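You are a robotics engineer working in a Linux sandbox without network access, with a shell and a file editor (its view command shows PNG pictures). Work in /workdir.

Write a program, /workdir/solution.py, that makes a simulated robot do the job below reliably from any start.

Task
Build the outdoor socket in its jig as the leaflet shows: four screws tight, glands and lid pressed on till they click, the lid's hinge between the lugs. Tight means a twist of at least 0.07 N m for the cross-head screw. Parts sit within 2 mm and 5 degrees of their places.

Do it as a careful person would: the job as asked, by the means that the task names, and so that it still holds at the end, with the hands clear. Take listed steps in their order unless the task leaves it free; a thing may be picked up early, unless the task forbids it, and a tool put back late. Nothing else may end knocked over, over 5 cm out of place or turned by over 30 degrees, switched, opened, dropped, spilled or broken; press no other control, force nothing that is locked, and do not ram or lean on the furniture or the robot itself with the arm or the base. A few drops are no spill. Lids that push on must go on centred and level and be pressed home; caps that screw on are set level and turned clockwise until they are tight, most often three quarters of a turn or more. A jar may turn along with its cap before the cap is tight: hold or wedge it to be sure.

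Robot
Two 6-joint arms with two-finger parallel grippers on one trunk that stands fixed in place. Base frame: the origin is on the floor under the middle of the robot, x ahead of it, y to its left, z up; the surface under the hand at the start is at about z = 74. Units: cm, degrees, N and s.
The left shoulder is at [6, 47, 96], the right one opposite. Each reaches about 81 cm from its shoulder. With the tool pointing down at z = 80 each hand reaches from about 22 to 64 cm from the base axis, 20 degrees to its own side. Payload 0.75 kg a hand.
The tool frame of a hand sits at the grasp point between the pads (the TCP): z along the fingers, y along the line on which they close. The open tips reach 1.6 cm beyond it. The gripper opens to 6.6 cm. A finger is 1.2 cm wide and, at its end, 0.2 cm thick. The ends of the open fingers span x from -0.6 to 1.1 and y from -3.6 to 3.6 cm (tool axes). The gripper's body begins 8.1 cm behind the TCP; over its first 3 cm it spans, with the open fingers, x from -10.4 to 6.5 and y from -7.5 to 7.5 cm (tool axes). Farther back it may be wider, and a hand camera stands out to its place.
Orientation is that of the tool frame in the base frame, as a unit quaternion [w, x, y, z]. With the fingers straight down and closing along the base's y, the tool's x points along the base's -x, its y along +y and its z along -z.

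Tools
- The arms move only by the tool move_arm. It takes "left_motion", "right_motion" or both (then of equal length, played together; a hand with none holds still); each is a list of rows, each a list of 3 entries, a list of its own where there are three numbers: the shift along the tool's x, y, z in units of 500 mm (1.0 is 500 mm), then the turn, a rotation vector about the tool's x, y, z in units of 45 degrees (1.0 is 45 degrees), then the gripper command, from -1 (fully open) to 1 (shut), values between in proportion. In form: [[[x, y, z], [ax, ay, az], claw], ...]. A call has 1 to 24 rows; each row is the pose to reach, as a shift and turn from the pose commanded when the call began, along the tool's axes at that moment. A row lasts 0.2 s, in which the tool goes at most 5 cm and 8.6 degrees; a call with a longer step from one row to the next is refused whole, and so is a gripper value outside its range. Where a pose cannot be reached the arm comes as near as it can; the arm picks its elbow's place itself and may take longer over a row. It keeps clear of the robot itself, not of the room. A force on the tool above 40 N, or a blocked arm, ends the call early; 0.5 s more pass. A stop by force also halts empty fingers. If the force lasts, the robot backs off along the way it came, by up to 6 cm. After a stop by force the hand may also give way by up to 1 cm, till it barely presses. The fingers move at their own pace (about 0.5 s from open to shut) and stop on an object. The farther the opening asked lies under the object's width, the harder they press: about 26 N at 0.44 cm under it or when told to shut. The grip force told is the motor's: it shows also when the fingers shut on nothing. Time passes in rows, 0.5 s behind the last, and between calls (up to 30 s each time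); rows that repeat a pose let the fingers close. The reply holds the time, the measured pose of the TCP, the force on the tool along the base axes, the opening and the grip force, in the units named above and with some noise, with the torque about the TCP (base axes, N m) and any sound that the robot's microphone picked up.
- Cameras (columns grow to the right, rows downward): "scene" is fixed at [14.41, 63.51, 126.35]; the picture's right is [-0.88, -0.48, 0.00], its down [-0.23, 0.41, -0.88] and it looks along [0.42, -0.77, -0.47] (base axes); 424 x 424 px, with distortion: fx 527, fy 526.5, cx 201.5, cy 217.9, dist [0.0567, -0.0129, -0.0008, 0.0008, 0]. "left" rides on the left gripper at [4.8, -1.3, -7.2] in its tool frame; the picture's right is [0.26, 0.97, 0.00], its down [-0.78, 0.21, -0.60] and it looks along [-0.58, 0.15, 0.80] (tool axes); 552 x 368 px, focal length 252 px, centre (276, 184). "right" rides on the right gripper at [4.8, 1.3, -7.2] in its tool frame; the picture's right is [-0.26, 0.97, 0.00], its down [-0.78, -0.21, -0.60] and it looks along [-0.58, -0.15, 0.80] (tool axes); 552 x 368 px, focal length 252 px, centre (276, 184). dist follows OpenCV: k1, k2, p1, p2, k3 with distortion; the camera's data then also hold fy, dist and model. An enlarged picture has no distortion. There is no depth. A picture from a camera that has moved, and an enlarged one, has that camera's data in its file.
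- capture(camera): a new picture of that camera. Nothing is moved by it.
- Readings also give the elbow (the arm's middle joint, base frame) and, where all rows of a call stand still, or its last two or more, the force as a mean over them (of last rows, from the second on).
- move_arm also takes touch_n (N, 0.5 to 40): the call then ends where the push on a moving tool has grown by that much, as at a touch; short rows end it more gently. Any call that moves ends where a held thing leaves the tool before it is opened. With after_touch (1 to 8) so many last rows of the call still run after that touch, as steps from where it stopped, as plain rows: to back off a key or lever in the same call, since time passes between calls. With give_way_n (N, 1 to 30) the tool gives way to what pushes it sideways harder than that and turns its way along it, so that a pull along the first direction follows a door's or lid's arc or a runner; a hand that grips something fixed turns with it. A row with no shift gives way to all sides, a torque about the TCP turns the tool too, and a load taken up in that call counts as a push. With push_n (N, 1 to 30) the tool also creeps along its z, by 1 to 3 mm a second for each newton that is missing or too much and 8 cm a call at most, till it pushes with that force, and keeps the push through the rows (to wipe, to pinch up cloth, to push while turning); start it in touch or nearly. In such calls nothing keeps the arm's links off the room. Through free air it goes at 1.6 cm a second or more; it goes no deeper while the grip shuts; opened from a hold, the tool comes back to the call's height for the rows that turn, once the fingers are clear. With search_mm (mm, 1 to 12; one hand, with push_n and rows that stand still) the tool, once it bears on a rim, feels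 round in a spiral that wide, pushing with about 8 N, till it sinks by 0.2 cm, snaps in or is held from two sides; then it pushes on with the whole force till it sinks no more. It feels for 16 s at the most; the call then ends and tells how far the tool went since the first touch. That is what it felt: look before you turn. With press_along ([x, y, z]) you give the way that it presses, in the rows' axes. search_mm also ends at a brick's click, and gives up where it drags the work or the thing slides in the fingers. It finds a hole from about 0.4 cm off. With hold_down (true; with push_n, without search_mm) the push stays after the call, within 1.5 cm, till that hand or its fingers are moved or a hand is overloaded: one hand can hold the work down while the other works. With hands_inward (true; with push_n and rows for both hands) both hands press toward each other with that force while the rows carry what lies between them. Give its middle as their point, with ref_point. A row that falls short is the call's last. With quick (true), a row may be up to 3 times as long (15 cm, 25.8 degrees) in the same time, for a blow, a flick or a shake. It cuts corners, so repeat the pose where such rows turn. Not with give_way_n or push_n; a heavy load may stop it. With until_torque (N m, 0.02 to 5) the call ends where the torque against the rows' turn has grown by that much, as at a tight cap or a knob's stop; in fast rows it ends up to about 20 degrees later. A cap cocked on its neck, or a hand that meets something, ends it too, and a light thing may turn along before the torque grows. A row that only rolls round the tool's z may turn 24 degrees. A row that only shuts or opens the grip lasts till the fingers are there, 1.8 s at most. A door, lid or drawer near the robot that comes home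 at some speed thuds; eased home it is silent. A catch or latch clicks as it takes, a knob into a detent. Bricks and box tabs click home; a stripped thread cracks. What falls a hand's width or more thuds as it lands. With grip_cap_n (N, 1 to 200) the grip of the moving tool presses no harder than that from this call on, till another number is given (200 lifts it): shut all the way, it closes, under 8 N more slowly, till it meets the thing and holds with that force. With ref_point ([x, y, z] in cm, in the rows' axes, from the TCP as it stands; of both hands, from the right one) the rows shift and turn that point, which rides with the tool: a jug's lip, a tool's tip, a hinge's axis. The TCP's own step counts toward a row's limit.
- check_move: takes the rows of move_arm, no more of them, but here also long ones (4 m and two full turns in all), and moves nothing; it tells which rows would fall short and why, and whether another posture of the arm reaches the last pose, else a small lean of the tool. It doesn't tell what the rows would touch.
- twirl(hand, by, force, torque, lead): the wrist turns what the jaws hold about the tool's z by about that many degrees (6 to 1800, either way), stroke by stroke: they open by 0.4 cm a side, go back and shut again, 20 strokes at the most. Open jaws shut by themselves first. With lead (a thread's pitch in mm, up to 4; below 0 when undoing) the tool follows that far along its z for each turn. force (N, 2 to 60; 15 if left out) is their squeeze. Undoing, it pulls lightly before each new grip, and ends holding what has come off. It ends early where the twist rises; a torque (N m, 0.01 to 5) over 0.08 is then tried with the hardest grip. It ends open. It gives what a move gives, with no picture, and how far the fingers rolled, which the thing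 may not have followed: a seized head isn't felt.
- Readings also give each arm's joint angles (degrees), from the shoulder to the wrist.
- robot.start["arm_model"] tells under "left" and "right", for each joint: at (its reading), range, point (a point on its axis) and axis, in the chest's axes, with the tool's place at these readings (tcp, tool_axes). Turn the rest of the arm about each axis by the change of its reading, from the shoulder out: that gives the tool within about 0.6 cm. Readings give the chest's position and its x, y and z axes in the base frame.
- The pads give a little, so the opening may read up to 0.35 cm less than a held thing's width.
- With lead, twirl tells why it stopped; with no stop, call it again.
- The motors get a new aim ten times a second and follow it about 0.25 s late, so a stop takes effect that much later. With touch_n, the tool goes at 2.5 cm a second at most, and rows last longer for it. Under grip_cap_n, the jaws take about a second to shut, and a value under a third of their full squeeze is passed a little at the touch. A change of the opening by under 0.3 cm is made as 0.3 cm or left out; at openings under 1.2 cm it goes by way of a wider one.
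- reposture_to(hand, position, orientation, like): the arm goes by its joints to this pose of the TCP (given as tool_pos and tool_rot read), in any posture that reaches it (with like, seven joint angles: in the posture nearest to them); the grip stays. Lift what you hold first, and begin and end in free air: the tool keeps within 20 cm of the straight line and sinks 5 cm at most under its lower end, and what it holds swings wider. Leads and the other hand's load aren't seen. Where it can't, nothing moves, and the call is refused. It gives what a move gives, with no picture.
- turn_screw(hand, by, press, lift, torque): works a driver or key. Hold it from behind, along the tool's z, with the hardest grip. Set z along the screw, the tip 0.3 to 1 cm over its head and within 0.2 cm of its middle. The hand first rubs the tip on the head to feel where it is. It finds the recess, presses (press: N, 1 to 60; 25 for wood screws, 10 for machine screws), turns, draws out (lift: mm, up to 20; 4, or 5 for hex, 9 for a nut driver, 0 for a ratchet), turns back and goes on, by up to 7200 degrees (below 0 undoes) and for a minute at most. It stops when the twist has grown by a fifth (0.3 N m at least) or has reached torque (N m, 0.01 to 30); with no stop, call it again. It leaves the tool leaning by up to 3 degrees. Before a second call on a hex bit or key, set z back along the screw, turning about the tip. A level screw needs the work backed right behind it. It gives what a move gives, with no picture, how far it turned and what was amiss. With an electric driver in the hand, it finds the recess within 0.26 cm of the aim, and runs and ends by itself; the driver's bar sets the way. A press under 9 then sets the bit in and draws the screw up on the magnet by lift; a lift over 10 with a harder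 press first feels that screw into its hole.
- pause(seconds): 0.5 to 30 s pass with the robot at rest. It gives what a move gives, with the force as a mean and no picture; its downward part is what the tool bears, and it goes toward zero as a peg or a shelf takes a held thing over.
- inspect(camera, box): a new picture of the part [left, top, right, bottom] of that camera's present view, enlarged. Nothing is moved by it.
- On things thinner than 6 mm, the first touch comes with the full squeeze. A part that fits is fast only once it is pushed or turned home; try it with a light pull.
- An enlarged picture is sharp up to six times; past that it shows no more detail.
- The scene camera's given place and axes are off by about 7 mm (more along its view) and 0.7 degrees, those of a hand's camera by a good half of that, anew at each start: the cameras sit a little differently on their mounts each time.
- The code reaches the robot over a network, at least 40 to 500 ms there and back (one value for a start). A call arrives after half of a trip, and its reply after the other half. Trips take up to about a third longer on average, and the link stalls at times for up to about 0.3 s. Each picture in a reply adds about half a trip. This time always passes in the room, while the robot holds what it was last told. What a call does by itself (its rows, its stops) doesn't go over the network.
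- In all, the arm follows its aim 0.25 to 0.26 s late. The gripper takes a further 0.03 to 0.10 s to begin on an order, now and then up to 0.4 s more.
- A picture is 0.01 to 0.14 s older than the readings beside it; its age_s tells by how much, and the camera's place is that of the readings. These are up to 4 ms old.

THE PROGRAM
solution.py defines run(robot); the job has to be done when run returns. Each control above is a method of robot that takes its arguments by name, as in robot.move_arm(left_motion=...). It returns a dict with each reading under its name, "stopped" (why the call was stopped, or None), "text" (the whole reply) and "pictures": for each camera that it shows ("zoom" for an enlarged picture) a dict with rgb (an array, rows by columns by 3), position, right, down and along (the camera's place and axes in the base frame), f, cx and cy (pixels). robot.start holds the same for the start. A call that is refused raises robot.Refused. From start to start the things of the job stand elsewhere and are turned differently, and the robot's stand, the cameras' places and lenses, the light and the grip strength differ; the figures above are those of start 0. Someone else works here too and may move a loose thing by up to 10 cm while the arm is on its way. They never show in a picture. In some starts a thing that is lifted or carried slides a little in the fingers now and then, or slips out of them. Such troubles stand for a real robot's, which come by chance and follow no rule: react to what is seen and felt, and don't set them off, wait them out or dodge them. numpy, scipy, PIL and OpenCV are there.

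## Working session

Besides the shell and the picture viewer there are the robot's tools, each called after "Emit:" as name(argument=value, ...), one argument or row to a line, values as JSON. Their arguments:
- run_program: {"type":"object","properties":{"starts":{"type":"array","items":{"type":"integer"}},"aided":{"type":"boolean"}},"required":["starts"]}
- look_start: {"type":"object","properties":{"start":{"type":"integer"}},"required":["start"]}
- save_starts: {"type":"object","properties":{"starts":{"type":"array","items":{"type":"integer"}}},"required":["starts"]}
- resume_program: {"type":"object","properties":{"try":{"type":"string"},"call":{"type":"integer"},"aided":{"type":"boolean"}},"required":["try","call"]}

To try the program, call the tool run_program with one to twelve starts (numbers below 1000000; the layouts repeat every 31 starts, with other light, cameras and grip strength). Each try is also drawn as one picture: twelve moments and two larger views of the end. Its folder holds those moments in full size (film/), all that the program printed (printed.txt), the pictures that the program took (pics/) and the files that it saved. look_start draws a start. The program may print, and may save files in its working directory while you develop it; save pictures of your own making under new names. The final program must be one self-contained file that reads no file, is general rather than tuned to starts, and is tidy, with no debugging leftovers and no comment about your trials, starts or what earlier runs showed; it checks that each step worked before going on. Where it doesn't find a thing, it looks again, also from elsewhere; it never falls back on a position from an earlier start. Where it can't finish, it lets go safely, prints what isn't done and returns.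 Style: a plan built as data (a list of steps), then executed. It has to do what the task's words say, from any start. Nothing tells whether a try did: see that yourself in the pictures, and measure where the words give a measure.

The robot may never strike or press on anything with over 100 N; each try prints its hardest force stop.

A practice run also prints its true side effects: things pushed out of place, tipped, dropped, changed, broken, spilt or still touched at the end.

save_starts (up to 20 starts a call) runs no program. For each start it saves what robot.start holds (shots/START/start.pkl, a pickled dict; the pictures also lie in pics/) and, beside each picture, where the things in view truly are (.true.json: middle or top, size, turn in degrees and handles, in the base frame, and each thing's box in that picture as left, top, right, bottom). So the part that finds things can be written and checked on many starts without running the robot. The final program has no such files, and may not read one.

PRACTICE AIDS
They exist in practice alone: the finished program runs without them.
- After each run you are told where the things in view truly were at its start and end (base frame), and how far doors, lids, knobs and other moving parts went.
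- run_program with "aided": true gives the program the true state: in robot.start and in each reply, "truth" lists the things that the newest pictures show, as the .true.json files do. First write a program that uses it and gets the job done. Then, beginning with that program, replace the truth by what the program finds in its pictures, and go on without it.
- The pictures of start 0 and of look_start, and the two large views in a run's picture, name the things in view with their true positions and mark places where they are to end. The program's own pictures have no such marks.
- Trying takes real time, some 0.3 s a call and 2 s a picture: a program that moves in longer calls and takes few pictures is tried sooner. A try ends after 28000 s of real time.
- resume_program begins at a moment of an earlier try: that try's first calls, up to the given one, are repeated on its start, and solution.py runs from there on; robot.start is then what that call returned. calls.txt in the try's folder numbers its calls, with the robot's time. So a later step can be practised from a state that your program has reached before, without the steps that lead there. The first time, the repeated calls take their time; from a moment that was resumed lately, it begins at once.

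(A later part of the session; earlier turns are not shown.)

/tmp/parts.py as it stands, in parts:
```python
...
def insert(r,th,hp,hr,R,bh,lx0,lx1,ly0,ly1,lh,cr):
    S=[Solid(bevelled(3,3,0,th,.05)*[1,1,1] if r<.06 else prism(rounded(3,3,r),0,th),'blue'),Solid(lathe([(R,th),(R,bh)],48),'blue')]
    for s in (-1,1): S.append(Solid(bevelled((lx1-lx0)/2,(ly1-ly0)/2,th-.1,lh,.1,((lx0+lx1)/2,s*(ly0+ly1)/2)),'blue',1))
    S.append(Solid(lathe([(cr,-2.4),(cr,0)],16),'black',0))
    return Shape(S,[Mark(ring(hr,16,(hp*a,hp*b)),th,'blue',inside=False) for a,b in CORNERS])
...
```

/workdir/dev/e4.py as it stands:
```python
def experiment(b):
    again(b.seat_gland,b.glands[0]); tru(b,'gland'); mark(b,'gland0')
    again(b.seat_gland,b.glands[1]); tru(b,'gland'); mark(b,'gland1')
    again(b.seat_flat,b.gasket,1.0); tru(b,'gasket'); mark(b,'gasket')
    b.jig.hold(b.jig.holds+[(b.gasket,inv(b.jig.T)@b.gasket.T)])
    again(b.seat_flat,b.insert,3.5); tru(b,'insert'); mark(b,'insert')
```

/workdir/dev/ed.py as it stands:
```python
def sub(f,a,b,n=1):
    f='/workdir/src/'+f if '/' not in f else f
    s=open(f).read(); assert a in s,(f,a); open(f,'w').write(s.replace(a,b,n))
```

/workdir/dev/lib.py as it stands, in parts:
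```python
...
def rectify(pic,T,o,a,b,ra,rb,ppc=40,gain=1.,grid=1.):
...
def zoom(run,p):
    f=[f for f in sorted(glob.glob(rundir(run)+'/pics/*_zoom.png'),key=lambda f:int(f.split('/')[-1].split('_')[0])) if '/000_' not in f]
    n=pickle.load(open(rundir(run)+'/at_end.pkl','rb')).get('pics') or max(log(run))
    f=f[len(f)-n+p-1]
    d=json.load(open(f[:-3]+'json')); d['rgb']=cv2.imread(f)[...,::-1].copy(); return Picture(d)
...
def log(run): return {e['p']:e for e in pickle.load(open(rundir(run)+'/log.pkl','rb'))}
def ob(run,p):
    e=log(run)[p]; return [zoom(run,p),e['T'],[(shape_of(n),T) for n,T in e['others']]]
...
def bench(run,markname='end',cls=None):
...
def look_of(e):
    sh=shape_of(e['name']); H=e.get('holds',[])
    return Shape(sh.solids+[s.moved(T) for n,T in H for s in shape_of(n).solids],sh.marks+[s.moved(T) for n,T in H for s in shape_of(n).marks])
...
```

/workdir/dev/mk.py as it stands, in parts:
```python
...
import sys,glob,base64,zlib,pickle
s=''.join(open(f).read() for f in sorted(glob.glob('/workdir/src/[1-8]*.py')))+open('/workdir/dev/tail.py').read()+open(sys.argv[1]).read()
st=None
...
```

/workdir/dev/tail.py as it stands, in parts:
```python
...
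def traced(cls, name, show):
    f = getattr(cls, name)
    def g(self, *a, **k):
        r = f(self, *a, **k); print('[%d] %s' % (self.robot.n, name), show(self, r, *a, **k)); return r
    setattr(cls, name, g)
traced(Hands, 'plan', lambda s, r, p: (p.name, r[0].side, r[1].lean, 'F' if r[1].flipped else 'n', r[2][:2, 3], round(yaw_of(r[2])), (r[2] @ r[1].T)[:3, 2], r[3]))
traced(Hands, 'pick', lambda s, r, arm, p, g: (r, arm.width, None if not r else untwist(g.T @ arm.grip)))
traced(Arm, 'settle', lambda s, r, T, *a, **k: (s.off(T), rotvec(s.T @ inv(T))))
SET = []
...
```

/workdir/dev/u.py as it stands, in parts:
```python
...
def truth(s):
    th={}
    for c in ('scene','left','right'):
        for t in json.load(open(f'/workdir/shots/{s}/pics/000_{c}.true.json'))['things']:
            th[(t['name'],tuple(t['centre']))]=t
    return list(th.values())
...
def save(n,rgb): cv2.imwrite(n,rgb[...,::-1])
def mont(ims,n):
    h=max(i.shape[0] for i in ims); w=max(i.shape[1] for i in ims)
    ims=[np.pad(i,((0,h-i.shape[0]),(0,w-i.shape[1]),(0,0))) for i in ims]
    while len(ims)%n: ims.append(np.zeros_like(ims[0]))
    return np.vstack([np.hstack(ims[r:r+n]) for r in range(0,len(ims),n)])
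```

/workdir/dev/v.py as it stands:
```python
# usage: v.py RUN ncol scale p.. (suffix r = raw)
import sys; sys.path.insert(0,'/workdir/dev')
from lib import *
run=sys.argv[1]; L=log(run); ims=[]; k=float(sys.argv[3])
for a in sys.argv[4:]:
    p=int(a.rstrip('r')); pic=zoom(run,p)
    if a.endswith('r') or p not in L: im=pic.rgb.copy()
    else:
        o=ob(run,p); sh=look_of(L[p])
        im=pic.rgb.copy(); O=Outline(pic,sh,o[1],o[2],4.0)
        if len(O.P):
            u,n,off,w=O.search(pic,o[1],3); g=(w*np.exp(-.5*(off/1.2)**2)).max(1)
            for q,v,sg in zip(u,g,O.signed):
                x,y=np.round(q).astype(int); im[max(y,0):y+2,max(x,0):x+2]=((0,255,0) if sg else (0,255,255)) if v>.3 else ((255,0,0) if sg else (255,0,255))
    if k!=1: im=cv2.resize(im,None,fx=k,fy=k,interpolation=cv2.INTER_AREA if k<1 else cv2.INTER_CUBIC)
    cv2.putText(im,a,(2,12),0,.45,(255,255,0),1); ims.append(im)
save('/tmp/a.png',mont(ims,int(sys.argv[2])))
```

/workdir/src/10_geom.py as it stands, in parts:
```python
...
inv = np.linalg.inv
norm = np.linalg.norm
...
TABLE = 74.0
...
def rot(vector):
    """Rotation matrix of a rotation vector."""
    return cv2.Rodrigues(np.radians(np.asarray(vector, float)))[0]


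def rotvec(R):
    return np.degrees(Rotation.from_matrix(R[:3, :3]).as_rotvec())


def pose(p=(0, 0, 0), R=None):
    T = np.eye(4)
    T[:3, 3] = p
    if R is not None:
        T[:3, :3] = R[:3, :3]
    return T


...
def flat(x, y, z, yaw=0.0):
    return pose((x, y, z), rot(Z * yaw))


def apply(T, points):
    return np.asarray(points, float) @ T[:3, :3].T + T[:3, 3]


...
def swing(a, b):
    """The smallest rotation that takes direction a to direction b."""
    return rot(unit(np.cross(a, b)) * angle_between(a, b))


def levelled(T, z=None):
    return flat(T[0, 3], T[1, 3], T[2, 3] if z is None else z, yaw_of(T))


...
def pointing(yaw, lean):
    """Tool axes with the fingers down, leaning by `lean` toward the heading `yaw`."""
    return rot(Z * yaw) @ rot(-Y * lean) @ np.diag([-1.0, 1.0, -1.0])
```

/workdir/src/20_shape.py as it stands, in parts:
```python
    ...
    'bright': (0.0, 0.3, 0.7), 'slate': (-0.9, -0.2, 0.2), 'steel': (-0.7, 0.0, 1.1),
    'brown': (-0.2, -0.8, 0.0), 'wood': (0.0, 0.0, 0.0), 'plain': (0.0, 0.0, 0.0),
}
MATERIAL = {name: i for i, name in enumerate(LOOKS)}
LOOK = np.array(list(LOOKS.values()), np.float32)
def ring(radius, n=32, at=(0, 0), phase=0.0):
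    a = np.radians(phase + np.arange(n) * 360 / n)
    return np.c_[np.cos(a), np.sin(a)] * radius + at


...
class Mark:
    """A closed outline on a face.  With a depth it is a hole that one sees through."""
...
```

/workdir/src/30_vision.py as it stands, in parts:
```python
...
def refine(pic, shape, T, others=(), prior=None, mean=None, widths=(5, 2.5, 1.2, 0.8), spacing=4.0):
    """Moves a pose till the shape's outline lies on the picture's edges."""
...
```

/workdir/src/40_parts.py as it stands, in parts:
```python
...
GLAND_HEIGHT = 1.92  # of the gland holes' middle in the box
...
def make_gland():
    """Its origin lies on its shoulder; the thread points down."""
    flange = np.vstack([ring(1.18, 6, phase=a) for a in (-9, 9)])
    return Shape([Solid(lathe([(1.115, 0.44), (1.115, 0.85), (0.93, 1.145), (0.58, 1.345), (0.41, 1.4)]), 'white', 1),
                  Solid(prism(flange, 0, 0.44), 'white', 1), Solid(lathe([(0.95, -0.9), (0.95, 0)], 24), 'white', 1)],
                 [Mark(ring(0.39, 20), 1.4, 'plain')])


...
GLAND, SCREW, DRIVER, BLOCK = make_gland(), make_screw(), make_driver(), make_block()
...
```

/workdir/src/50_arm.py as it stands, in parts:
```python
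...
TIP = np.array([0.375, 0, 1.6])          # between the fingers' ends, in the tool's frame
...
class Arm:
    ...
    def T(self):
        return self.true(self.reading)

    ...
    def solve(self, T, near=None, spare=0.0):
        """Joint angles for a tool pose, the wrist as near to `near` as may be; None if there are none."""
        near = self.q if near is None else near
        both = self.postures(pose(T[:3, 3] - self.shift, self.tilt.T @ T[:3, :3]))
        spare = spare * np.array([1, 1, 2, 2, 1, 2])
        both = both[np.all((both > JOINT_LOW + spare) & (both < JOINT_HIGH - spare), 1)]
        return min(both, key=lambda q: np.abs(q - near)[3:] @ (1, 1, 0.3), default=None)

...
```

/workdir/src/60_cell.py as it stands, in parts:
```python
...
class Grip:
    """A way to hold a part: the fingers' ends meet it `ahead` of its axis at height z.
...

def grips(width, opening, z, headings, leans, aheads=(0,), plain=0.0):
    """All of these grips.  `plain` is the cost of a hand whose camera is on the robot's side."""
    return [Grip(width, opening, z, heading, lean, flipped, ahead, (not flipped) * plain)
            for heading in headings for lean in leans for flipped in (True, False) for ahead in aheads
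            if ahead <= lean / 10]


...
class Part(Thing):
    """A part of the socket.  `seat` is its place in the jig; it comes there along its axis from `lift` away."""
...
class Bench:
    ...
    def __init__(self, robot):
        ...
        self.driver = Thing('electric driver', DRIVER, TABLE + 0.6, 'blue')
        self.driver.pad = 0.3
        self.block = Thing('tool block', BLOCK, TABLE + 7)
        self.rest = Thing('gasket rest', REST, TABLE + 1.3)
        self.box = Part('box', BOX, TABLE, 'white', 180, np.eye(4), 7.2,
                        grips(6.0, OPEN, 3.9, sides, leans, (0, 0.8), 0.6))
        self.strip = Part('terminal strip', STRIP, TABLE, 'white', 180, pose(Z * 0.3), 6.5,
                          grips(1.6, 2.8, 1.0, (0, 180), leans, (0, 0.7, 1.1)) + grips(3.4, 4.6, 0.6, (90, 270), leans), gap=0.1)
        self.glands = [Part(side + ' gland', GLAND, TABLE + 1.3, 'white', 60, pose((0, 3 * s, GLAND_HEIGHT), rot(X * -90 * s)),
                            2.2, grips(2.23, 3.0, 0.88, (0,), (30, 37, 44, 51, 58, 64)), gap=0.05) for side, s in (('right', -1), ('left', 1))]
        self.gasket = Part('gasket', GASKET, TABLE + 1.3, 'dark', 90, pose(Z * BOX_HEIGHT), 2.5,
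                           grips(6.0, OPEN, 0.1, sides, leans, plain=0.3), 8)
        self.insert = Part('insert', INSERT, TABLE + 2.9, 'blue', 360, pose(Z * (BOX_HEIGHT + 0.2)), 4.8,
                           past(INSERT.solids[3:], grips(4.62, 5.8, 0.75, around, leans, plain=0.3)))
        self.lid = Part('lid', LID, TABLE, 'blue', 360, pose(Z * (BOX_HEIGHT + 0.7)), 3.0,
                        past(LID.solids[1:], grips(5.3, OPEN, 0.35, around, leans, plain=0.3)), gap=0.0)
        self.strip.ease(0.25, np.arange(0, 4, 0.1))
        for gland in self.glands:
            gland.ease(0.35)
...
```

View /tmp/a.png

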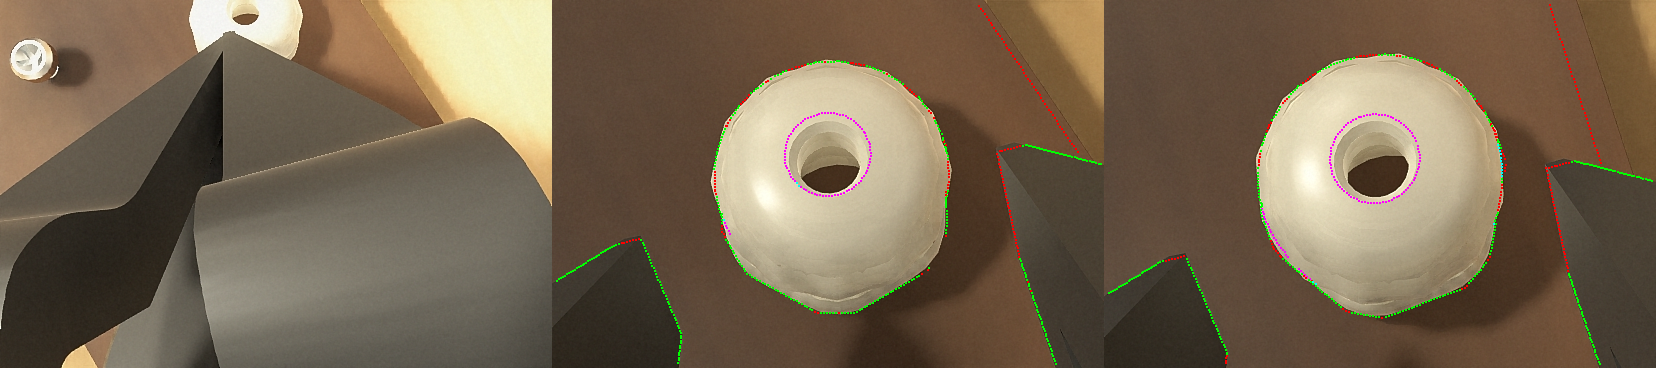

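```bash
cd /workdir; export OMP_NUM_THREADS=1 OPENBLAS_NUM_THREADS=1; cat > /tmp/t.py <<'E'
import sys; sys.path.insert(0,'/workdir/dev')
import lib
from lib import *
obs=[('026',p) for p in (1,5,9,12,13,16,17,21,22)]+[('023',3)]
for look in [(-0.2,-0.8,0),(0.3,-1.3,1.0),(0.6,-2.6,2.0),(1.0,-2.6,1.6),(1.5,-3,1.5),(1.0,-3.0,1.8),(1.0,-4,3)]:
    lib.LOOK[MATERIAL['brown']]=look; out=[]
    for run,p in obs:
        e=log(run)[p]; o=ob(run,p); sh=look_of(e); view=inv(e['cam'])
        g=min(e['guesses'],key=lambda g:norm(rotvec(inv(g)@e['cam']@e['T'])))
        if len(e['guesses'])>5: g=levelled(e['cam']@e['T'])
        f=refine(o[0],sh,e['T'],o[2],e['prior'],view@g,(8,5,3,1.5,1.2),3)
        W=e['cam']@f.T; t=swing(W[:3,2],Z)@e['tilt']
        out.append('%.2f %5.1f %5.1f'%(f.score,*rotvec(t)[:2]))
    print(look); print('  ',' | '.join(out))
E
python3 /tmp/t.py
```

```text
(-0.2, -0.8, 0)
   0.72   0.1   8.3 | 0.70  -0.6   7.0 | 0.66  -0.1   6.4 | 0.79   0.4   2.2 | 0.62   0.4   7.4 | 0.78  -0.4   2.8 | 0.62   0.4   6.3 | 0.79  -0.4   2.7 | 0.62   0.4   8.2 | 0.82   0.2   4.7
(0.3, -1.3, 1.0)
   0.70   1.6  -0.2 | 0.45  -3.4   5.1 | 0.60   1.3  -0.1 | 0.46   0.5   2.0 | 0.64   1.7  -0.6 | 0.47   0.9   1.7 | 0.64   1.7  -0.8 | 0.46   1.0   1.8 | 0.63   1.8  -0.8 | 0.48   1.2   2.7
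(0.6, -2.6, 2.0)
   0.89   1.6  -0.1 | 0.58  -1.0   7.5 | 0.80   1.3  -0.1 | 0.63   0.5   2.0 | 0.82   1.6  -0.5 | 0.65   0.9   1.7 | 0.83   1.6  -0.8 | 0.64   1.1   1.9 | 0.82   1.8  -0.8 | 0.65   1.2   2.6
(1.0, -2.6, 1.6)
   0.86   1.7  -0.3 | 0.53  -0.9   7.7 | 0.74   1.1   0.0 | 0.62   0.5   2.0 | 0.79   1.7  -0.6 | 0.65   1.0   1.8 | 0.81   1.6  -0.8 | 0.63   1.1   1.8 | 0.79   1.8  -0.7 | 0.64   1.2   2.6
(1.5, -3, 1.5)
   0.87   1.6  -0.2 | 0.53  -0.9   8.0 | 0.75   1.2  -0.1 | 0.66   0.5   2.1 | 0.79   1.7  -0.6 | 0.68   0.9   1.7 | 0.81   1.6  -0.8 | 0.67   1.0   1.7 | 0.80   1.8  -0.8 | 0.68   1.2   2.6
(1.0, -3.0, 1.8)
   0.89   1.5  -0.2 | 0.56  -0.9   7.2 | 0.78   1.3  -0.2 | 0.78   0.5   2.1 | 0.81   1.6  -0.6 | 0.81   0.9   1.7 | 0.83   1.6  -0.9 | 0.81   1.1   1.8 | 0.82   1.8  -0.8 | 0.84   1.3   2.6
(1.0, -4, 3)
   0.93   1.4  -0.4 | 0.63  -0.9   8.0 | 0.85   1.3  -0.2 | 0.73   0.5   2.0 | 0.86   1.6  -0.5 | 0.77   1.0   1.8 | 0.88   1.6  -0.8 | 0.76   1.1   1.8 | 0.88   1.8  -0.8 | 0.78   1.3   2.7
```

```bash
cd /workdir; export OMP_NUM_THREADS=1 OPENBLAS_NUM_THREADS=1; cat dev/t_plan.py dev/t_why.py dev/t_find.py; cat > /tmp/p.py <<'E'
import sys; sys.path.insert(0,'/workdir/dev')
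from ed import sub
sub('src/20_shape.py',"'brown': (-0.2, -0.8, 0.0)","'brown': (1.0, -3.0, 1.8)")
sub('src/40_parts.py',"[Mark(ring(0.39, 20), 1.4, 'plain')])","[Mark(ring(0.32, 20), 1.4, 'plain')])")
f='src/60_cell.py'
sub(f,'''def grips(width, opening, z, headings, leans, aheads=(0,), plain=0.0):
    """All of these grips.  `plain` is the cost of a hand whose camera is on the robot's side."""
    return [Grip(width, opening, z, heading, lean, flipped, ahead, (not flipped) * plain)
''','''def grips(width, opening, z, headings, leans, aheads=(0,), plain=0.0, cost=0.0):
    """All of these grips.  `plain` is the further cost of a hand whose camera is on the robot's side."""
    return [Grip(width, opening, z, heading, lean, flipped, ahead, cost + (not flipped) * plain)
''')
sub(f,'''        self.glands = [Part(side + ' gland', GLAND, TABLE + 1.3, 'white', 60, pose((0, 3 * s, GLAND_HEIGHT), rot(X * -90 * s)),
                            2.2, grips(2.23, 3.0, 0.88, (0,), (30, 37, 44, 51, 58, 64)), gap=0.05) for side, s in (('right', -1), ('left', 1))]
''','''        nut = [g for z, cost in ((0.6, 0), (0.72, 0.6), (0.84, 1.6))
               for g in grips(2.28, 3.0, z, (0,), (30, 37, 44, 51, 58, 64), (0.13,), cost=cost)]
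        self.glands = [Part(side + ' gland', GLAND, TABLE + 1.3, 'white', 60, pose((0, 3 * s, GLAND_HEIGHT), rot(X * -90 * s)),
                            2.2, nut, gap=0.05) for side, s in (('right', -1), ('left', 1))]
''')
sub('dev/tail.py',"traced(Arm, 'settle'","traced(Arm, 'jaws', lambda s, r, o, *a: (o, s.width))\ntraced(Arm, 'settle'")
sub('dev/tail.py',"r[1].lean, 'F'","r[1].lean, apply(r[1].T, TIP), 'F'")
E
python3 /tmp/p.py; python3 dev/mk.py dev/e4.py 023 strip
```

```text
import sys; sys.path.insert(0,'/workdir/dev')
from lib import *
class Rb: pass
N={'stand':'screw stand','electric driver':'electric cross screwdriver','box':'large socket box','insert':'large socket insert','lid':'large socket lid','gasket':'large gasket','terminal strip':'terminal strip'}
def world(s,jig):
    rb=Rb(); rb.start=load(s); b=Hands(rb); tr={t['name']:t for t in truth(s)}
    b.jig.T=flat(*jig,PLATE); b.jig.fixed=True
    for t in b.things[1:8]:
        x=tr[N[t.name]]; t.put(flat(*x['centre'][:2],t.height,x['yaw']+90))
    return b
if __name__=='__main__':
  J={s:(50.4,-5) for s in range(31)}; J.update({3:(55.4,-10),8:(55.4,-10),9:(50.4,-15),15:(50.4,-15),30:(50.4,-15),11:(50.4,-10),25:(55.4,-5),28:(55.4,-5)})
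  for s in map(int,sys.argv[1:]):
    b=world(s,J[s]); print('start',s,J[s])
    for p in (b.box,b.strip,*b.glands,b.gasket,b.insert,b.lid):
        out='  %-15s'%p.name
        for k in range(4):
            t0=time.time()
            try: arm,g,goal,last=b.plan(p)
            except Trouble as e: out+=str(e); break
            z=(goal@g.T)[:3,2]
            out+=' | %s L%d%s a%.1f d%.1f ->(%.0f %.0f) z%s %.1fs'%(arm.side[0],g.lean,'F' if g.flipped else 'n',norm(apply(g.T,TIP)[:2]),g.drop,*goal[:2,3],z.round(1),time.time()-t0)
            p.T=goal
            for th in b.things: th.hold([h for h in th.holds if th is not p and h[0] is not p])
            if last: break
        p.T=b.jig.T@p.seat
        print(out,flush=True)
import sys; sys.path.insert(0,'/workdir/dev')
from t_plan import *
def upto(s,J,n):
    b=world(s,J)
    for p in (b.box,b.strip,*b.glands,b.gasket,b.insert,b.lid)[:n]:
        p.T=b.jig.T@p.seat
        for th in b.things: th.hold([h for h in th.holds if th is not p and h[0] is not p])
    return b
if __name__=='__main__':
  b=upto(0,(50.4,-5),5); why(b,b.insert,[b.insert.T],False,show=12)
  print(); b=upto(8,(55.4,-10),3); p=b.glands[1]; why(b,p,p.alike(b.jig.T@p.seat),True,show=12)
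  print(); b=upto(15,(50.4,-15),2); p=b.glands[0]; why(b,p,p.alike(b.jig.T@p.seat),True,show=12); print(b.stand.T[:3,3],b.driver.T[:3,3])
import sys; sys.path.insert(0,'/workdir/dev')
from lib import *
class Rb: pass
N={'stand':'screw stand','electric driver':'electric cross screwdriver','box':'large socket box','insert':'large socket insert','lid':'large socket lid','gasket':'large gasket','terminal strip':'terminal strip'}
for s in range(int(sys.argv[1]),31,2):
    rb=Rb(); rb.start=load(s); b=Eyes(rb); out='%2d'%s
    for arm in b.arms:
        tr={t['name']:t for t in json.load(open(f'/workdir/shots/{s}/pics/000_{arm.side}.true.json'))['things']}
        pic=arm.lens; out+=' |%s|'%arm.side[0]
        for t in b.things[:8]:
            L=b.likely(arm,pic,t); x=tr.get(N.get(t.name))
            if t is b.jig:
                if L: out+=' jig %.1f %.1f %.0f (%.2f)'%(*L[0][0][:2,3],wrap(yaw_of(L[0][0]),90),L[0][1])
                continue
            ok=[x is not None and norm(apply(T,t.shape.centre)[:2]-x['centre'][:2])<4 for T,sc in L]
            if any(ok): out+=' %s%s.%02d'%(t.name[:2],'' if ok[0] else '2',L[ok.index(True)][1]*99)
            elif L: out+=' (%s!%02d)'%(t.name[:2],L[0][1]*99)
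            if x is not None and 'box' in x and not any(ok):
                view=inv(arm.T@arm.camera); bx=np.array(x['box']); u=np.array([[bx[i],bx[j]] for i in (0,2) for j in (1,3)],float)
                if pic.holds(u).all() and (cast([(make_fingers(6.6),inv(arm.camera))],pic.rays(u))[2]<0).all(): out+=' MISS-'+t.name[:3]
    print(out,flush=True)
/workdir/runs/023_start18/at_strip.pkl call 126
```

Emit:
resume_program(
  try="023_start18",
  call=126,
  aided=true,
)

```text
start 18: the program ran to its end; ended at 465 s after 160 calls; force stops 0; side effects: none; picture: runs/028_start18/film.png
truly, at the start (base frame, cm): large socket box middle [41.2, 9.0, 76.5], turned 131.0 degrees; terminal strip middle [38.4, -3.5, 74.7], turned 76.0 degrees; large gasket middle [44.5, 32.6, 75.4], turned -95.0 degrees; large socket insert middle [36.5, -11.1, 76.2], turned 169.0 degrees; large cable gland middle [45.9, -25.0, 75.5], turned 96.0 degrees; large cable gland middle [46.6, -32.2, 75.5], turned 96.0 degrees; cross-head screw middle [41.6, -23.6, 75.2], turned 96.0 degrees; cross-head screw middle [41.9, -27.2, 75.2], turned 96.0 degrees; large socket lid middle [46.6, 22.0, 74.6], turned 105.0 degrees; electric cross screwdriver middle [60.5, -20.8, 89.9], turned -88.0 degrees; way bar (green end pushed in: it drives in; red: o middle [60.0, -20.8, 84.8], slid to 0.5 (shut -0.5, open 0.5); screw stand middle [44.3, -28.9, 74.6], turned -84.0 degrees; cross screwdriver middle [60.8, -29.1, 84.1], turned -88.0 degrees; electric cross screwdriver shaft middle [60.5, -20.8, 79.5], turned to -0.0 degrees (shut 0.0, open 360.0); tool block middle [60.7, -25.0, 77.5], turned -88.0 degrees; gasket rest middle [44.5, 32.6, 74.6], turned -95.0 degrees
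truly, at the end (base frame, cm): large socket box middle [50.4, -5.0, 77.9], turned 90.0 degrees; large gasket middle [41.4, 33.2, 75.1], turned -96.0 degrees; large socket insert middle [36.5, -11.1, 76.2], turned 169.0 degrees; large cable gland middle [50.5, -1.8, 77.3], turned 180.0 degrees; large socket lid middle [46.6, 22.0, 74.6], turned 105.0 degrees; gasket rest middle [40.6, 33.2, 74.6], turned -95.0 degrees; spring clip middle [45.4, 43.4, 77.7], turned -90.0 degrees; terminal cover middle [55.9, 39.5, 75.0], turned -90.0 degrees; spring clip middle [45.4, 47.8, 77.7], turned -90.0 degrees; peg strip middle [45.4, 50.0, 75.1], turned -90.0 degrees; terminal block middle [55.9, 47.5, 74.7], turned -90.0 degrees; pillar thumb nut middle [45.4, 52.2, 76.7], turned 90.0 degrees; pillar thumb nut middle [45.4, 56.6, 76.7], turned 90.0 degrees; spot driver middle [56.4, 56.5, 75.8], turned -90.0 degrees; driver rest middle [56.4, 56.5, 74.5], turned -90.0 degrees; screw stand middle [44.3, -28.7, 74.6], turned -84.0 degrees
truly, parts that move: way bar (green end pushed in: it drives in; red: o slides from -5 (shut) to 5 (open) mm: 5 at the start, 5 to 5 on the way, 5 at the end; electric cross screwdriver shaft turns from 0 (shut) to 360 (open) degrees: -0 at the start, -0 to -0 on the way, -0 at the end
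 [-0.28 -0.32 -0.16] [-1.3 -0.8  1. ]
  [265 p35] l sees gasket 0.99 n597 reach 0.4 d [-0.    0.02  0.05] [ 0.2 -0.   0.1]
  [267 p36] l sees gasket 1.00 n599 reach 0.2 d [0.02 0.   0.01] [ 0.1 -0.   0. ]
[269] settle (array([ 0.03, -0.  ,  0.06]), array([-0.28,  0.08,  0.08]))
[271] jaws (0, 0.34)
[272] jaws (6.6, 6.58)
[273] pick (False, 6.58, None)
[273] plan ('gasket', 'left', 0, array([0. , 0. , 0.1]), 'F', array([29., -3.]), -15, array([ 0.,  0., -1.]), False)
[274] jaws (6.6, 6.58)
  [277 p37] l sees gasket 0.32 n445 reach 1.3 d [-2.56  0.55 -1.27] [ 0.3  0.1 -0.4]
[277] pick (False, 6.58, None)
  [278] CHECK right hand would fall short: row 7 (row 7: the arm can't take that pose from this posture; short by 6.1 cm and 17.0 degrees; another posture of the arm reaches the last pose)
  [279] CHECK right hand would fall short: row 7, 8, 9, 10, 11, 12, 13 (row 7: the arm can't take that pose from this posture; short by 3.0 cm and 8.0 degrees; another posture of the arm reaches the last pose)
  [280] CHECK right hand would fall short: row 7, 8, 9, 10, 11, 12 (row 7: the arm can't take that pose from this posture; short by 6.8 cm and 20.0 degrees; another posture of the arm reaches the last pose)
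  [281] CHECK right hand would fall short: row 7, 8, 9, 10, 11, 12 (row 7: joint 4 at its end (1 is at the shoulder); short by 2.5 cm and 7.0 degrees; another posture of the arm reaches the last pose)
  [282] CHECK right hand would fall short: row 7 (row 7: the arm can't take that pose from this posture; short by 7.8 cm and 22.0 degrees; another posture of the arm reaches the last pose)
  [283] CHECK right hand would fall short: row 7, 8, 9, 10, 11, 12 (row 7: the arm can't take that pose from this posture; short by 6.8 cm and 20.0 degrees; another posture of the arm reaches the last pose)
  [284] CHECK right hand would fall short: row 6, 7, 8, 9, 10 (row 6: the arm can't take that pose from this posture; short by 6.6 cm and 22.0 degrees; another posture of the arm reaches the last pose)
  [285] CHECK right hand would fall short: row 7, 8, 9, 10, 11, 12 (row 7: the arm can't take that pose from this posture; short by 5.9 cm and 17.0 degrees; another posture of the arm reaches the last pose)
  [286] CHECK right hand would fall short: row 5, 6, 7, 8, 9 (row 5: the arm can't take that pose from this posture; short by 3.8 cm and 11.0 degrees; another posture of the arm reaches the last pose)
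TROUBLE there is no free way for the right arm
MARK end call 286 clock 462.1
```

```bash
cd /workdir; export OMP_NUM_THREADS=1 OPENBLAS_NUM_THREADS=1; cat runs/028*/printed.txt | cut -c1-210 | head -120; python3 dev/v.py 028 3 0.9 33 34 35 36 37 37r
```

```text
[126] plan ('right gland', 'right', 30, array([0.05, 0.12, 0.72]), 'F', array([50.62, -7.66]), -135, array([ 0.19,  0.87, -0.46]), True)
[127] jaws (3.0, 3.0)
  [132 p1] r sees stand 0.90 n327 reach 3.4 d [ 1.15  0.3  -0.33] [-0.8  1.3  1.1]
  [133 p2] r sees right gland 0.94 n248 reach 1.1 d [-0.01 -0.06  0.29] [-0.   0.   0.1]
  [135 p3] r sees right gland 0.92 n364 reach 0.6 d [ 0.1  -0.03  0.04] [-0.1  0.1 -0.1]
[136] settle (array([0.11, 0.  , 0.05]), array([-0.14, -0.2 , -0.1 ]))
[138] jaws (0, 2.16)
  [140 p4] r sees right gland 0.83 n400 reach 0.3 d [-0.01  0.    0.05] [ 1.8  1.6 -1. ]
[140] pick (True, 2.16, array([-0.03, -0.03,  0.01,  2.4 ,  1.56, -1.29]))
  [145 p5] r sees jig 0.49 n696 reach 2.6 d [-1.35  0.23 -0.66] [-0.5  1.6  2.2]
  [148 p6] r sees jig 0.56 n621 reach 2.8 d [-1.45  0.16 -0.58] [-0.5  1.6  2.1]
  [151 p7] r sees right gland 0.56 n424 reach 0.2 d [ 0.01  0.03 -0.01] [-0.4 -0.2 -0.7]
  [152 p8] r sees jig 0.62 n458 reach 1.1 d [-0.07 -0.18 -0.17] [-0.8 -0.2  0.3]
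  line up [ 0.1  -0.82  0.05] [ 0.2 -0.3 -0.9]
[156] settle (array([-0.04, -0.02,  0.03]), array([-0.04,  0.17, -0.2 ]))
  [157 p9] r sees right gland 0.60 n426 reach 0.2 d [0.01 0.03 0.  ] [ 0.3  0.2 -0.7]
  [158 p10] r sees jig 0.62 n504 reach 0.2 d [-0.   -0.01 -0.04] [-0.2 -0.  -0. ]
  line up [-0.    0.02  0.07] [ 0.4  0.4 -0.8]
   feel left 0.98 short 1.03 [ 0.07 -1.03 -0.07] [-1.  -0.4 -0.1]
   feel left 0.78 short 1.00 [ 0.09 -1.   -0.09] [-1.  -1.  -0.7]
   feel left 0.58 short 0.76 [ 0.08 -0.76 -0.1 ] [-1.4 -1.3 -0.6]
   feel left 0.38 short 0.59 [ 0.03 -0.59 -0.11] [-0.7 -0.4 -0.6]
   feel left 0.18 short 0.38 [ 0.06 -0.38 -0.13] [-0.6 -0.8 -0.3]
   feel left -0.02 short 0.37 [ 0.08 -0.37 -0.14] [-1.1 -2.   0. ]
   feel left -0.22 short 0.35 [ 0.16 -0.35 -0.18] [-4.5 -5.4  2.1]
   press 10 [-0.04  0.04  0.02] [ -3.2 -13.7   0.2]
  [167]  heard: snap
   press 14 [-0.09  0.17  0.03] [ -1.3 -15.6  -1.4]
True
[169] jaws (2.63, 2.64)
[171] jaws (6.6, 6.55)
  [172 p11] r sees jig 0.54 n751 reach 0.3 d [0.04 0.   0.04] [0.1 0.  0.1]
  [173 p12] r sees right gland 0.57 n392 reach 0.6 d [-0.02 -0.36 -0.06] [ 4.4 -0.8 -1.1]
[ 0.05  0.03  0.36 -2.38  3.91  0.81]
  TRUTH large cable gland [45.9, -25.0, 75.5] yaw -174.0 tilt 0
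  TRUTH large cable gland [50.4, -8.2, 77.3] yaw 90.0 tilt 90
MARK gland0 call 173 clock 281.5
[173] plan ('left gland', 'right', 30, array([0.08, 0.1 , 0.6 ]), 'n', array([32.,  0.]), -53, array([ 0.5 , -0.  , -0.87]), False)
[174] jaws (3.0, 3.05)
  [177 p13] r sees stand 0.91 n383 reach 3.3 d [1.12 0.04 0.19] [ 2.  -1.6 -2.4]
  [178 p14] r sees left gland 0.92 n203 reach 1.1 d [-0.14 -0.13  0.22] [ 0.1 -0.3 -0.1]
  [180 p15] r sees left gland 0.89 n192 reach 0.6 d [-0.05  0.11 -0.03] [ 0.6 -0.3 -0. ]
[182] settle (array([-0.04,  0.08,  0.09]), array([-0.25, -0.13,  0.41]))
[184] jaws (0, 2.16)
  [186 p16] r sees left gland 0.75 n322 reach 0.3 d [ 0.05  0.16 -0.06] [ 2.  -1.   0.4]
[186] pick (True, 2.16, array([-0.02,  0.04, -0.08,  2.29, -1.04, -0.02]))
  [190 p17] r sees left gland 0.85 n345 reach 0.2 d [ 0.03 -0.    0.02] [-0.3 -0.8  0.3]
   feel left 0.62 short 0.59 [ 0.19 -0.04  0.59] [-0.   0.6 -0.3]
   feel left 0.42 short 0.44 [0.21 0.07 0.44] [ 1.2  3.1 -0.7]
   feel left 0.22 short 0.26 [0.18 0.01 0.26] [1.3 2.7 1. ]
   feel left 0.02 short 0.27 [0.2  0.02 0.27] [0.4 2.3 2.5]
   feel left -0.18 short 0.26 [0.22 0.06 0.26] [0.1 1.6 4. ]
[198] jaws (3.0, 2.95)
  [200 p18] r sees left gland 0.84 n168 reach 2.8 d [-0.02 -0.04 -0.14] [-1.  -4.3  3.4]
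[200] plan ('left gland', 'left', 30, array([0.13, 0.02, 0.6 ]), 'F', array([50.62, -1.66]), 83, array([-0.  , -0.87, -0.5 ]), True)
[201] jaws (3.0, 3.0)
  [208 p19] l sees left gland 0.90 n159 reach 3.3 d [0.16 0.68 0.36] [-1.1  0.5  1. ]
  [210 p20] l sees left gland 0.85 n386 reach 0.4 d [ 0.01 -0.   -0.05] [ 0.3  0.2 -0.1]
[212] settle (array([ 0.03, -0.06,  0.04]), array([-0.27,  0.15,  0.04]))
[214] jaws (0, 2.16)
  [216 p21] l sees left gland 0.48 n385 reach 0.3 d [ 0.16 -0.08 -0.1 ] [-1.9  0.5 -0.1]
  [217 p22] l sees left gland 0.51 n271 reach 0.8 d [ 0.19 -0.1  -0.08] [-2.8 -3.4  6.3]
[217] pick (True, 2.16, array([-0.23, -0.03, -0.06,  0.3 ,  0.23, -0.26]))
  [221 p23] l sees jig 0.66 n397 reach 2.6 d [0.1  0.29 0.01] [ 0.4 -0.8  0.3]
  [224 p24] l sees left gland 0.52 n368 reach 0.2 d [-0.05 -0.24 -0.15] [ 1.5 -0.6 -0.9]
  [225 p25] l sees jig 0.63 n480 reach 0.4 d [ 0.02  0.01 -0.14] [ 0.2 -0.1 -0.7]
  line up [-0.44  0.58 -0.44] [ 1.4  0.1 -0.2]
[231] settle (array([-0.03, -0.09,  0.12]), array([ 0.06, -0.06,  0.08]))
  [232 p26] l sees left gland 0.49 n388 reach 0.2 d [-0.02  0.17 -0.01] [-1.5 -0.3 -1.3]
  [233 p27] l sees left gland 0.48 n285 reach 0.8 d [-0.03  0.2  -0.01] [-1.7 -3.  -1.7]
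  [234 p28] l sees jig 0.62 n573 reach 0.2 d [-0.01  0.01 -0.01] [ 0.  -0.  -0.2]
  line up [-0.03 -0.11  0.13] [ 0.  -0.   0.3]
[240] settle (array([-0.05, -0.13, -0.04]), array([ 0.1 , -0.1 ,  0.01]))
  [241 p29] l sees left gland 0.50 n375 reach 0.2 d [ 0.01 -0.03 -0.  ] [ 0.4 -0.  -0.9]
  [242 p30] l sees left gland 0.47 n272 reach 0.8 d [-0.03  0.19 -0.01] [-2.5 -3.1 -1.1]
  [243 p31] l sees jig 0.63 n527 reach 0.2 d [-0.02 -0.01 -0.01] [ 0.  0. -0.]
  line up [-0.04 -0.12 -0.04] [ 0.1 -0.1  0.1]
   feel left 0.88 short 0.87 [-0.02  0.87  0.02] [-0.6  0.1  0.4]
   feel left 0.68 short 0.67 [ 0.02  0.67 -0.03] [-0.   0.2 -0.1]
   feel left 0.48 short 0.56 [0.06 0.56 0.  ] [-0.3  0.4 -0.1]
   feel left 0.28 short 0.32 [ 0.03  0.32 -0.02] [-0.2  0.3 -0.4]
   feel left 0.08 short 0.19 [ 0.09  0.19 -0.06] [-1.   1.6 -0.1]
   feel left -0.12 short 0.18 [ 0.11  0.18 -0.09] [-3.7  4.3  1.5]
   feel left -0.32 short 0.16 [ 0.11  0.16 -0.13] [-6.3  8.4  3.3]
   press 10 [-0.04 -0.02  0.03] [ 0.2 11.7 -1.7]
   press 14 [-0.06 -0.03  0.04] [-0.4 15.1 -1.6]
  [253]  heard: snap
   press 18 [-0.13 -0.12  0.03] [ 1.3 16.2 -4.3]
True
[255] jaws (2.63, 2.64)
[257] jaws (6.6, 6.6)
  [258 p32] l sees jig 0.52 n719 reach 0.3 d [ 0.02 -0.02  0.06] [-0.3  0.3  0.3]
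  [259 p33] l sees left gland 0.44 n97 reach 0.6 d [ 0.32 -0.56  0.06] [-4.3  1.1  8. ]
None
  TRUTH large cable gland [50.5, -1.8, 77.3] yaw -90.0 tilt 90
  TRUTH large cable gland [50.4, -8.3, 77.3] yaw 90.0 tilt 90
MARK gland1 call 259 clock 429.1
[259] plan ('gasket', 'left', 0, array([0. , 0. , 0.1]), 'F', array([29.,  3.]), 75, array([ 0.,  0., -1.]), False)
[260] jaws (6.6, 6.6)
  [263 p34] l sees gasket 0.94 n357 reach 3.2 d [-0.28 -0.32 -0.16] [-1.3 -0.8  1. ]
  [265 p35] l sees gasket 0.99 n597 reach 0.4 d [-0.    0.02  0.05] [ 0.2 -0.   0.1]
  [267 p36] l sees gasket 1.00 n599 reach 0.2 d [0.02 0.   0.01] [ 0.1 -0.   0. ]
[269] settle (array([ 0.03, -0.  ,  0.06]), array([-0.28,  0.08,  0.08]))
[271] jaws (0, 0.34)
[272] jaws (6.6, 6.58)
[273] pick (False, 6.58, None)
[273] plan ('gasket', 'left', 0, array([0. , 0. , 0.1]), 'F', array([29., -3.]), -15, array([ 0.,  0., -1.]), False)
[274] jaws (6.6, 6.58)
  [277 p37] l sees gasket 0.32 n445 reach 1.3 d [-2.56  0.55 -1.27] [ 0.3  0.1 -0.4]
[277] pick (False, 6.58, None)
  [278] CHECK right hand would fall short: row 7 (row 7: the arm can't take that pose from this posture; short by 6.1 cm and 17.0 degrees; another posture of the arm reaches the last pose)
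  [279] CHECK right hand would fall short: row 7, 8, 9, 10, 11, 12, 13 (row 7: the arm can't take that pose from this posture; short by 3.0 cm and 8.0 degrees; another posture of the arm reaches the last pose)
  [280] CHECK right hand would fall short: row 7, 8, 9, 10, 11, 12 (row 7: the arm can't take that pose from this posture; short by 6.8 cm and 20.0 degrees; another posture of the arm reaches the last pose)
  [281] CHECK right hand would fall short: row 7, 8, 9, 10, 11, 12 (row 7: joint 4 at its end (1 is at the shoulder); short by 2.5 cm and 7.0 degrees; another posture of the arm reaches the last pose)
  [282] CHECK right hand would fall short: row 7 (row 7: the arm can't take that pose from this posture; short by 7.8 cm and 22.0 degrees; another posture of the arm reaches the last pose)
  [283] CHECK right hand would fall short: row 7, 8, 9, 10, 11, 12 (row 7: the arm can't take that pose from this posture; short by 6.8 cm and 20.0 degrees; another posture of the arm reaches the last pose)
  [284] CHECK right hand would fall short: row 6, 7, 8, 9, 10 (row 6: the arm can't take that pose from this posture; short by 6.6 cm and 22.0 degrees; another posture of the arm reaches the last pose)
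  [285] CHECK right hand would fall short: row 7, 8, 9, 10, 11, 12 (row 7: the arm can't take that pose from this posture; short by 5.9 cm and 17.0 degrees; another posture of the arm reaches the last pose)
  [286] CHECK right hand would fall short: row 5, 6, 7, 8, 9 (row 5: the arm can't take that pose from this posture; short by 3.8 cm and 11.0 degrees; another posture of the arm reaches the last pose)
TROUBLE there is no free way for the right arm
```

View /tmp/a.png

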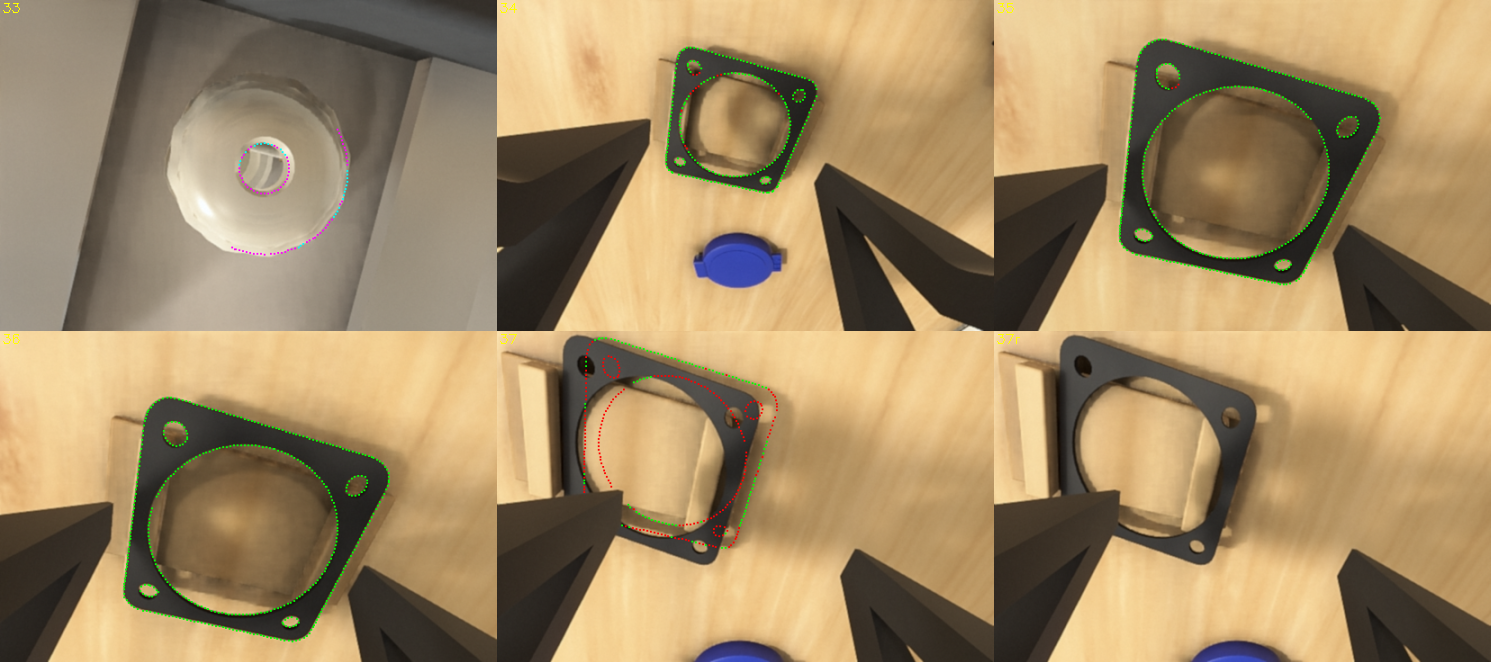

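```bash
cd /workdir; export OMP_NUM_THREADS=1 OPENBLAS_NUM_THREADS=1; cat > /tmp/t.py <<'E'
import sys; sys.path.insert(0,'/workdir/dev')
from lib import *
print([ (s,[(t['size'],t['yaw']) for t in truth(s) if t['name'] in('gasket rest',)],[t['yaw'] for t in truth(s) if t['name']=='large gasket']) for s in range(0,31,1)])
L=log('028'); ims=[]
for p in (34,35):
    o=ob('028',p)
    ims.append(rectify(o[0],o[1],(0,0,0),X,Y,(-5,5),(-5,5),50,1.0))
e=L[37]; pic=zoom('028',37); T=inv(e['cam'])@flat(40.6,33.2,75.3,-5)
ims.append(rectify(pic,T,(0,0,0),X,Y,(-5,5),(-5,5),50,1.0))
ims.append(rectify(pic,T,(0,0,-1.0),X,Y,(-5,5),(-5,5),50,1.0))
save('/tmp/a.png',mont(ims,4))
b=bench('028'); print(b.right.q,b.right.T[:3,3],b.left.T[:3,3], b.right.solve(pose((33,-12,105),pointing(0,0))))
E
python3 /tmp/t.py
```

```text
[(0, [([4.0, 8.0, 1.3], -66.0)], [-66.0]), (1, [], [-123.0]), (2, [([4.0, 8.0, 1.3], -68.0)], [-68.0]), (3, [], [-127.0]), (4, [([4.0, 8.0, 1.3], -123.0)], [-123.0]), (5, [([4.0, 8.0, 1.3], -85.0)], [-85.0]), (6, [([4.0, 8.0, 1.3], -61.0)], [-61.0]), (7, [([4.0, 8.0, 1.3], -89.0)], [-89.0]), (8, [([4.0, 8.0, 1.3], -81.0)], [-81.0]), (9, [([4.0, 8.0, 1.3], -114.0)], [-114.0]), (10, [], [-89.0]), (11, [([4.0, 8.0, 1.3], -66.0)], [-66.0]), (12, [([4.0, 8.0, 1.3], -87.0)], [-87.0]), (13, [([4.0, 8.0, 1.3], -82.0)], [-82.0]), (14, [([4.0, 8.0, 1.3], -81.0)], [-81.0]), (15, [([4.0, 8.0, 1.3], -90.0)], [-90.0]), (16, [([4.0, 8.0, 1.3], -73.0)], [-73.0]), (17, [([4.0, 8.0, 1.3], -92.0)], [-92.0]), (18, [([4.0, 8.0, 1.3], -95.0)], [-95.0]), (19, [], [-105.0]), (20, [([4.0, 8.0, 1.3], -70.0)], [-70.0]), (21, [([4.0, 8.0, 1.3], -121.0)], [-121.0]), (22, [([4.0, 8.0, 1.3], -68.0)], [-68.0]), (23, [([4.0, 8.0, 1.3], -129.0)], [-129.0]), (24, [], [-114.0]), (25, [], [-106.0]), (26,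 [([4.0, 8.0, 1.3], -76.0)], [-76.0]), (27, [], [-99.0]), (28, [], [-114.0]), (29, [([4.0, 8.0, 1.3], -59.0)], [-59.0]), (30, [([4.0, 8.0, 1.3], -93.0)], [-93.0])]
[  43.528 -102.52   101.66   174.013  -81.459 -157.38 ] [ 27.698 -30.251 106.404] [44.021 32.584 79.645] [ 55.686 -65.03   62.23   -4.914  90.539  54.173]
```

View /tmp/a.png

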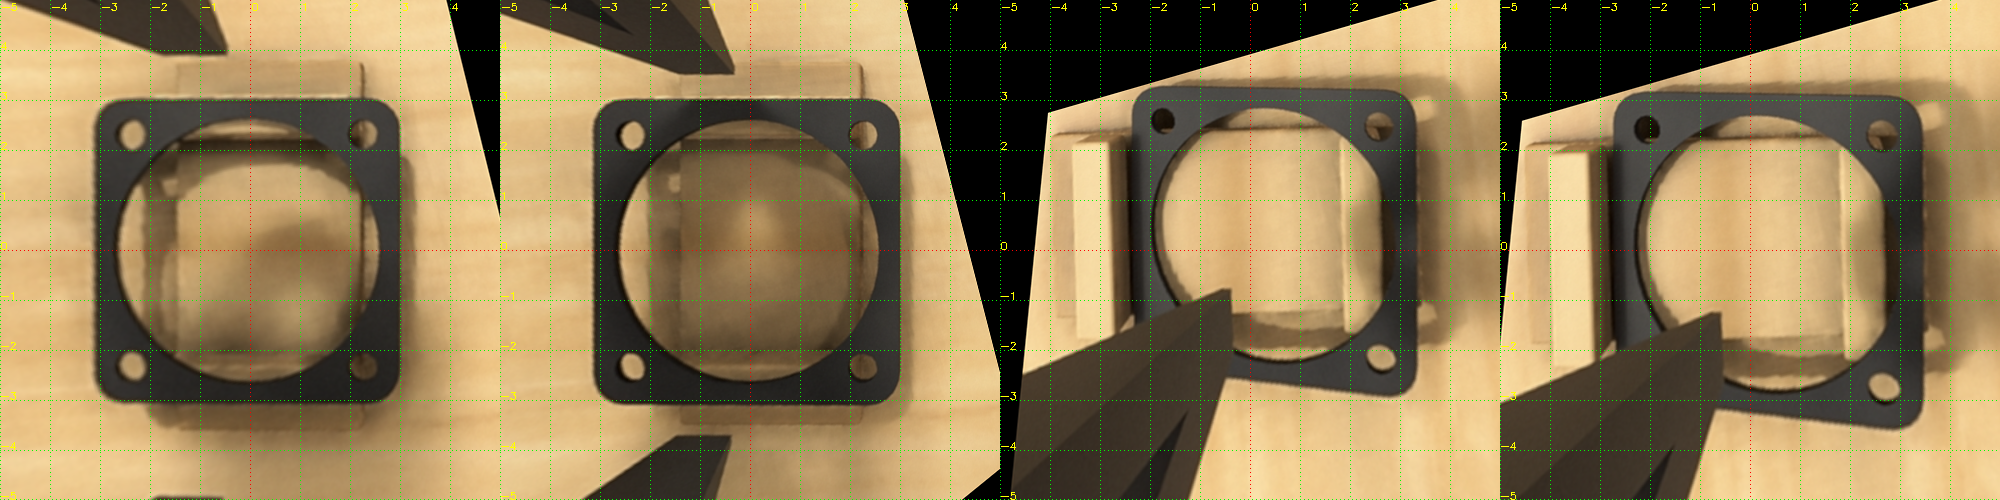

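```bash
cd /workdir; export OMP_NUM_THREADS=1 OPENBLAS_NUM_THREADS=1; python3 dev/v.py 028 3 1.15 5 8 7 21 23 24 25 26 31
```

```text
(no output)
```

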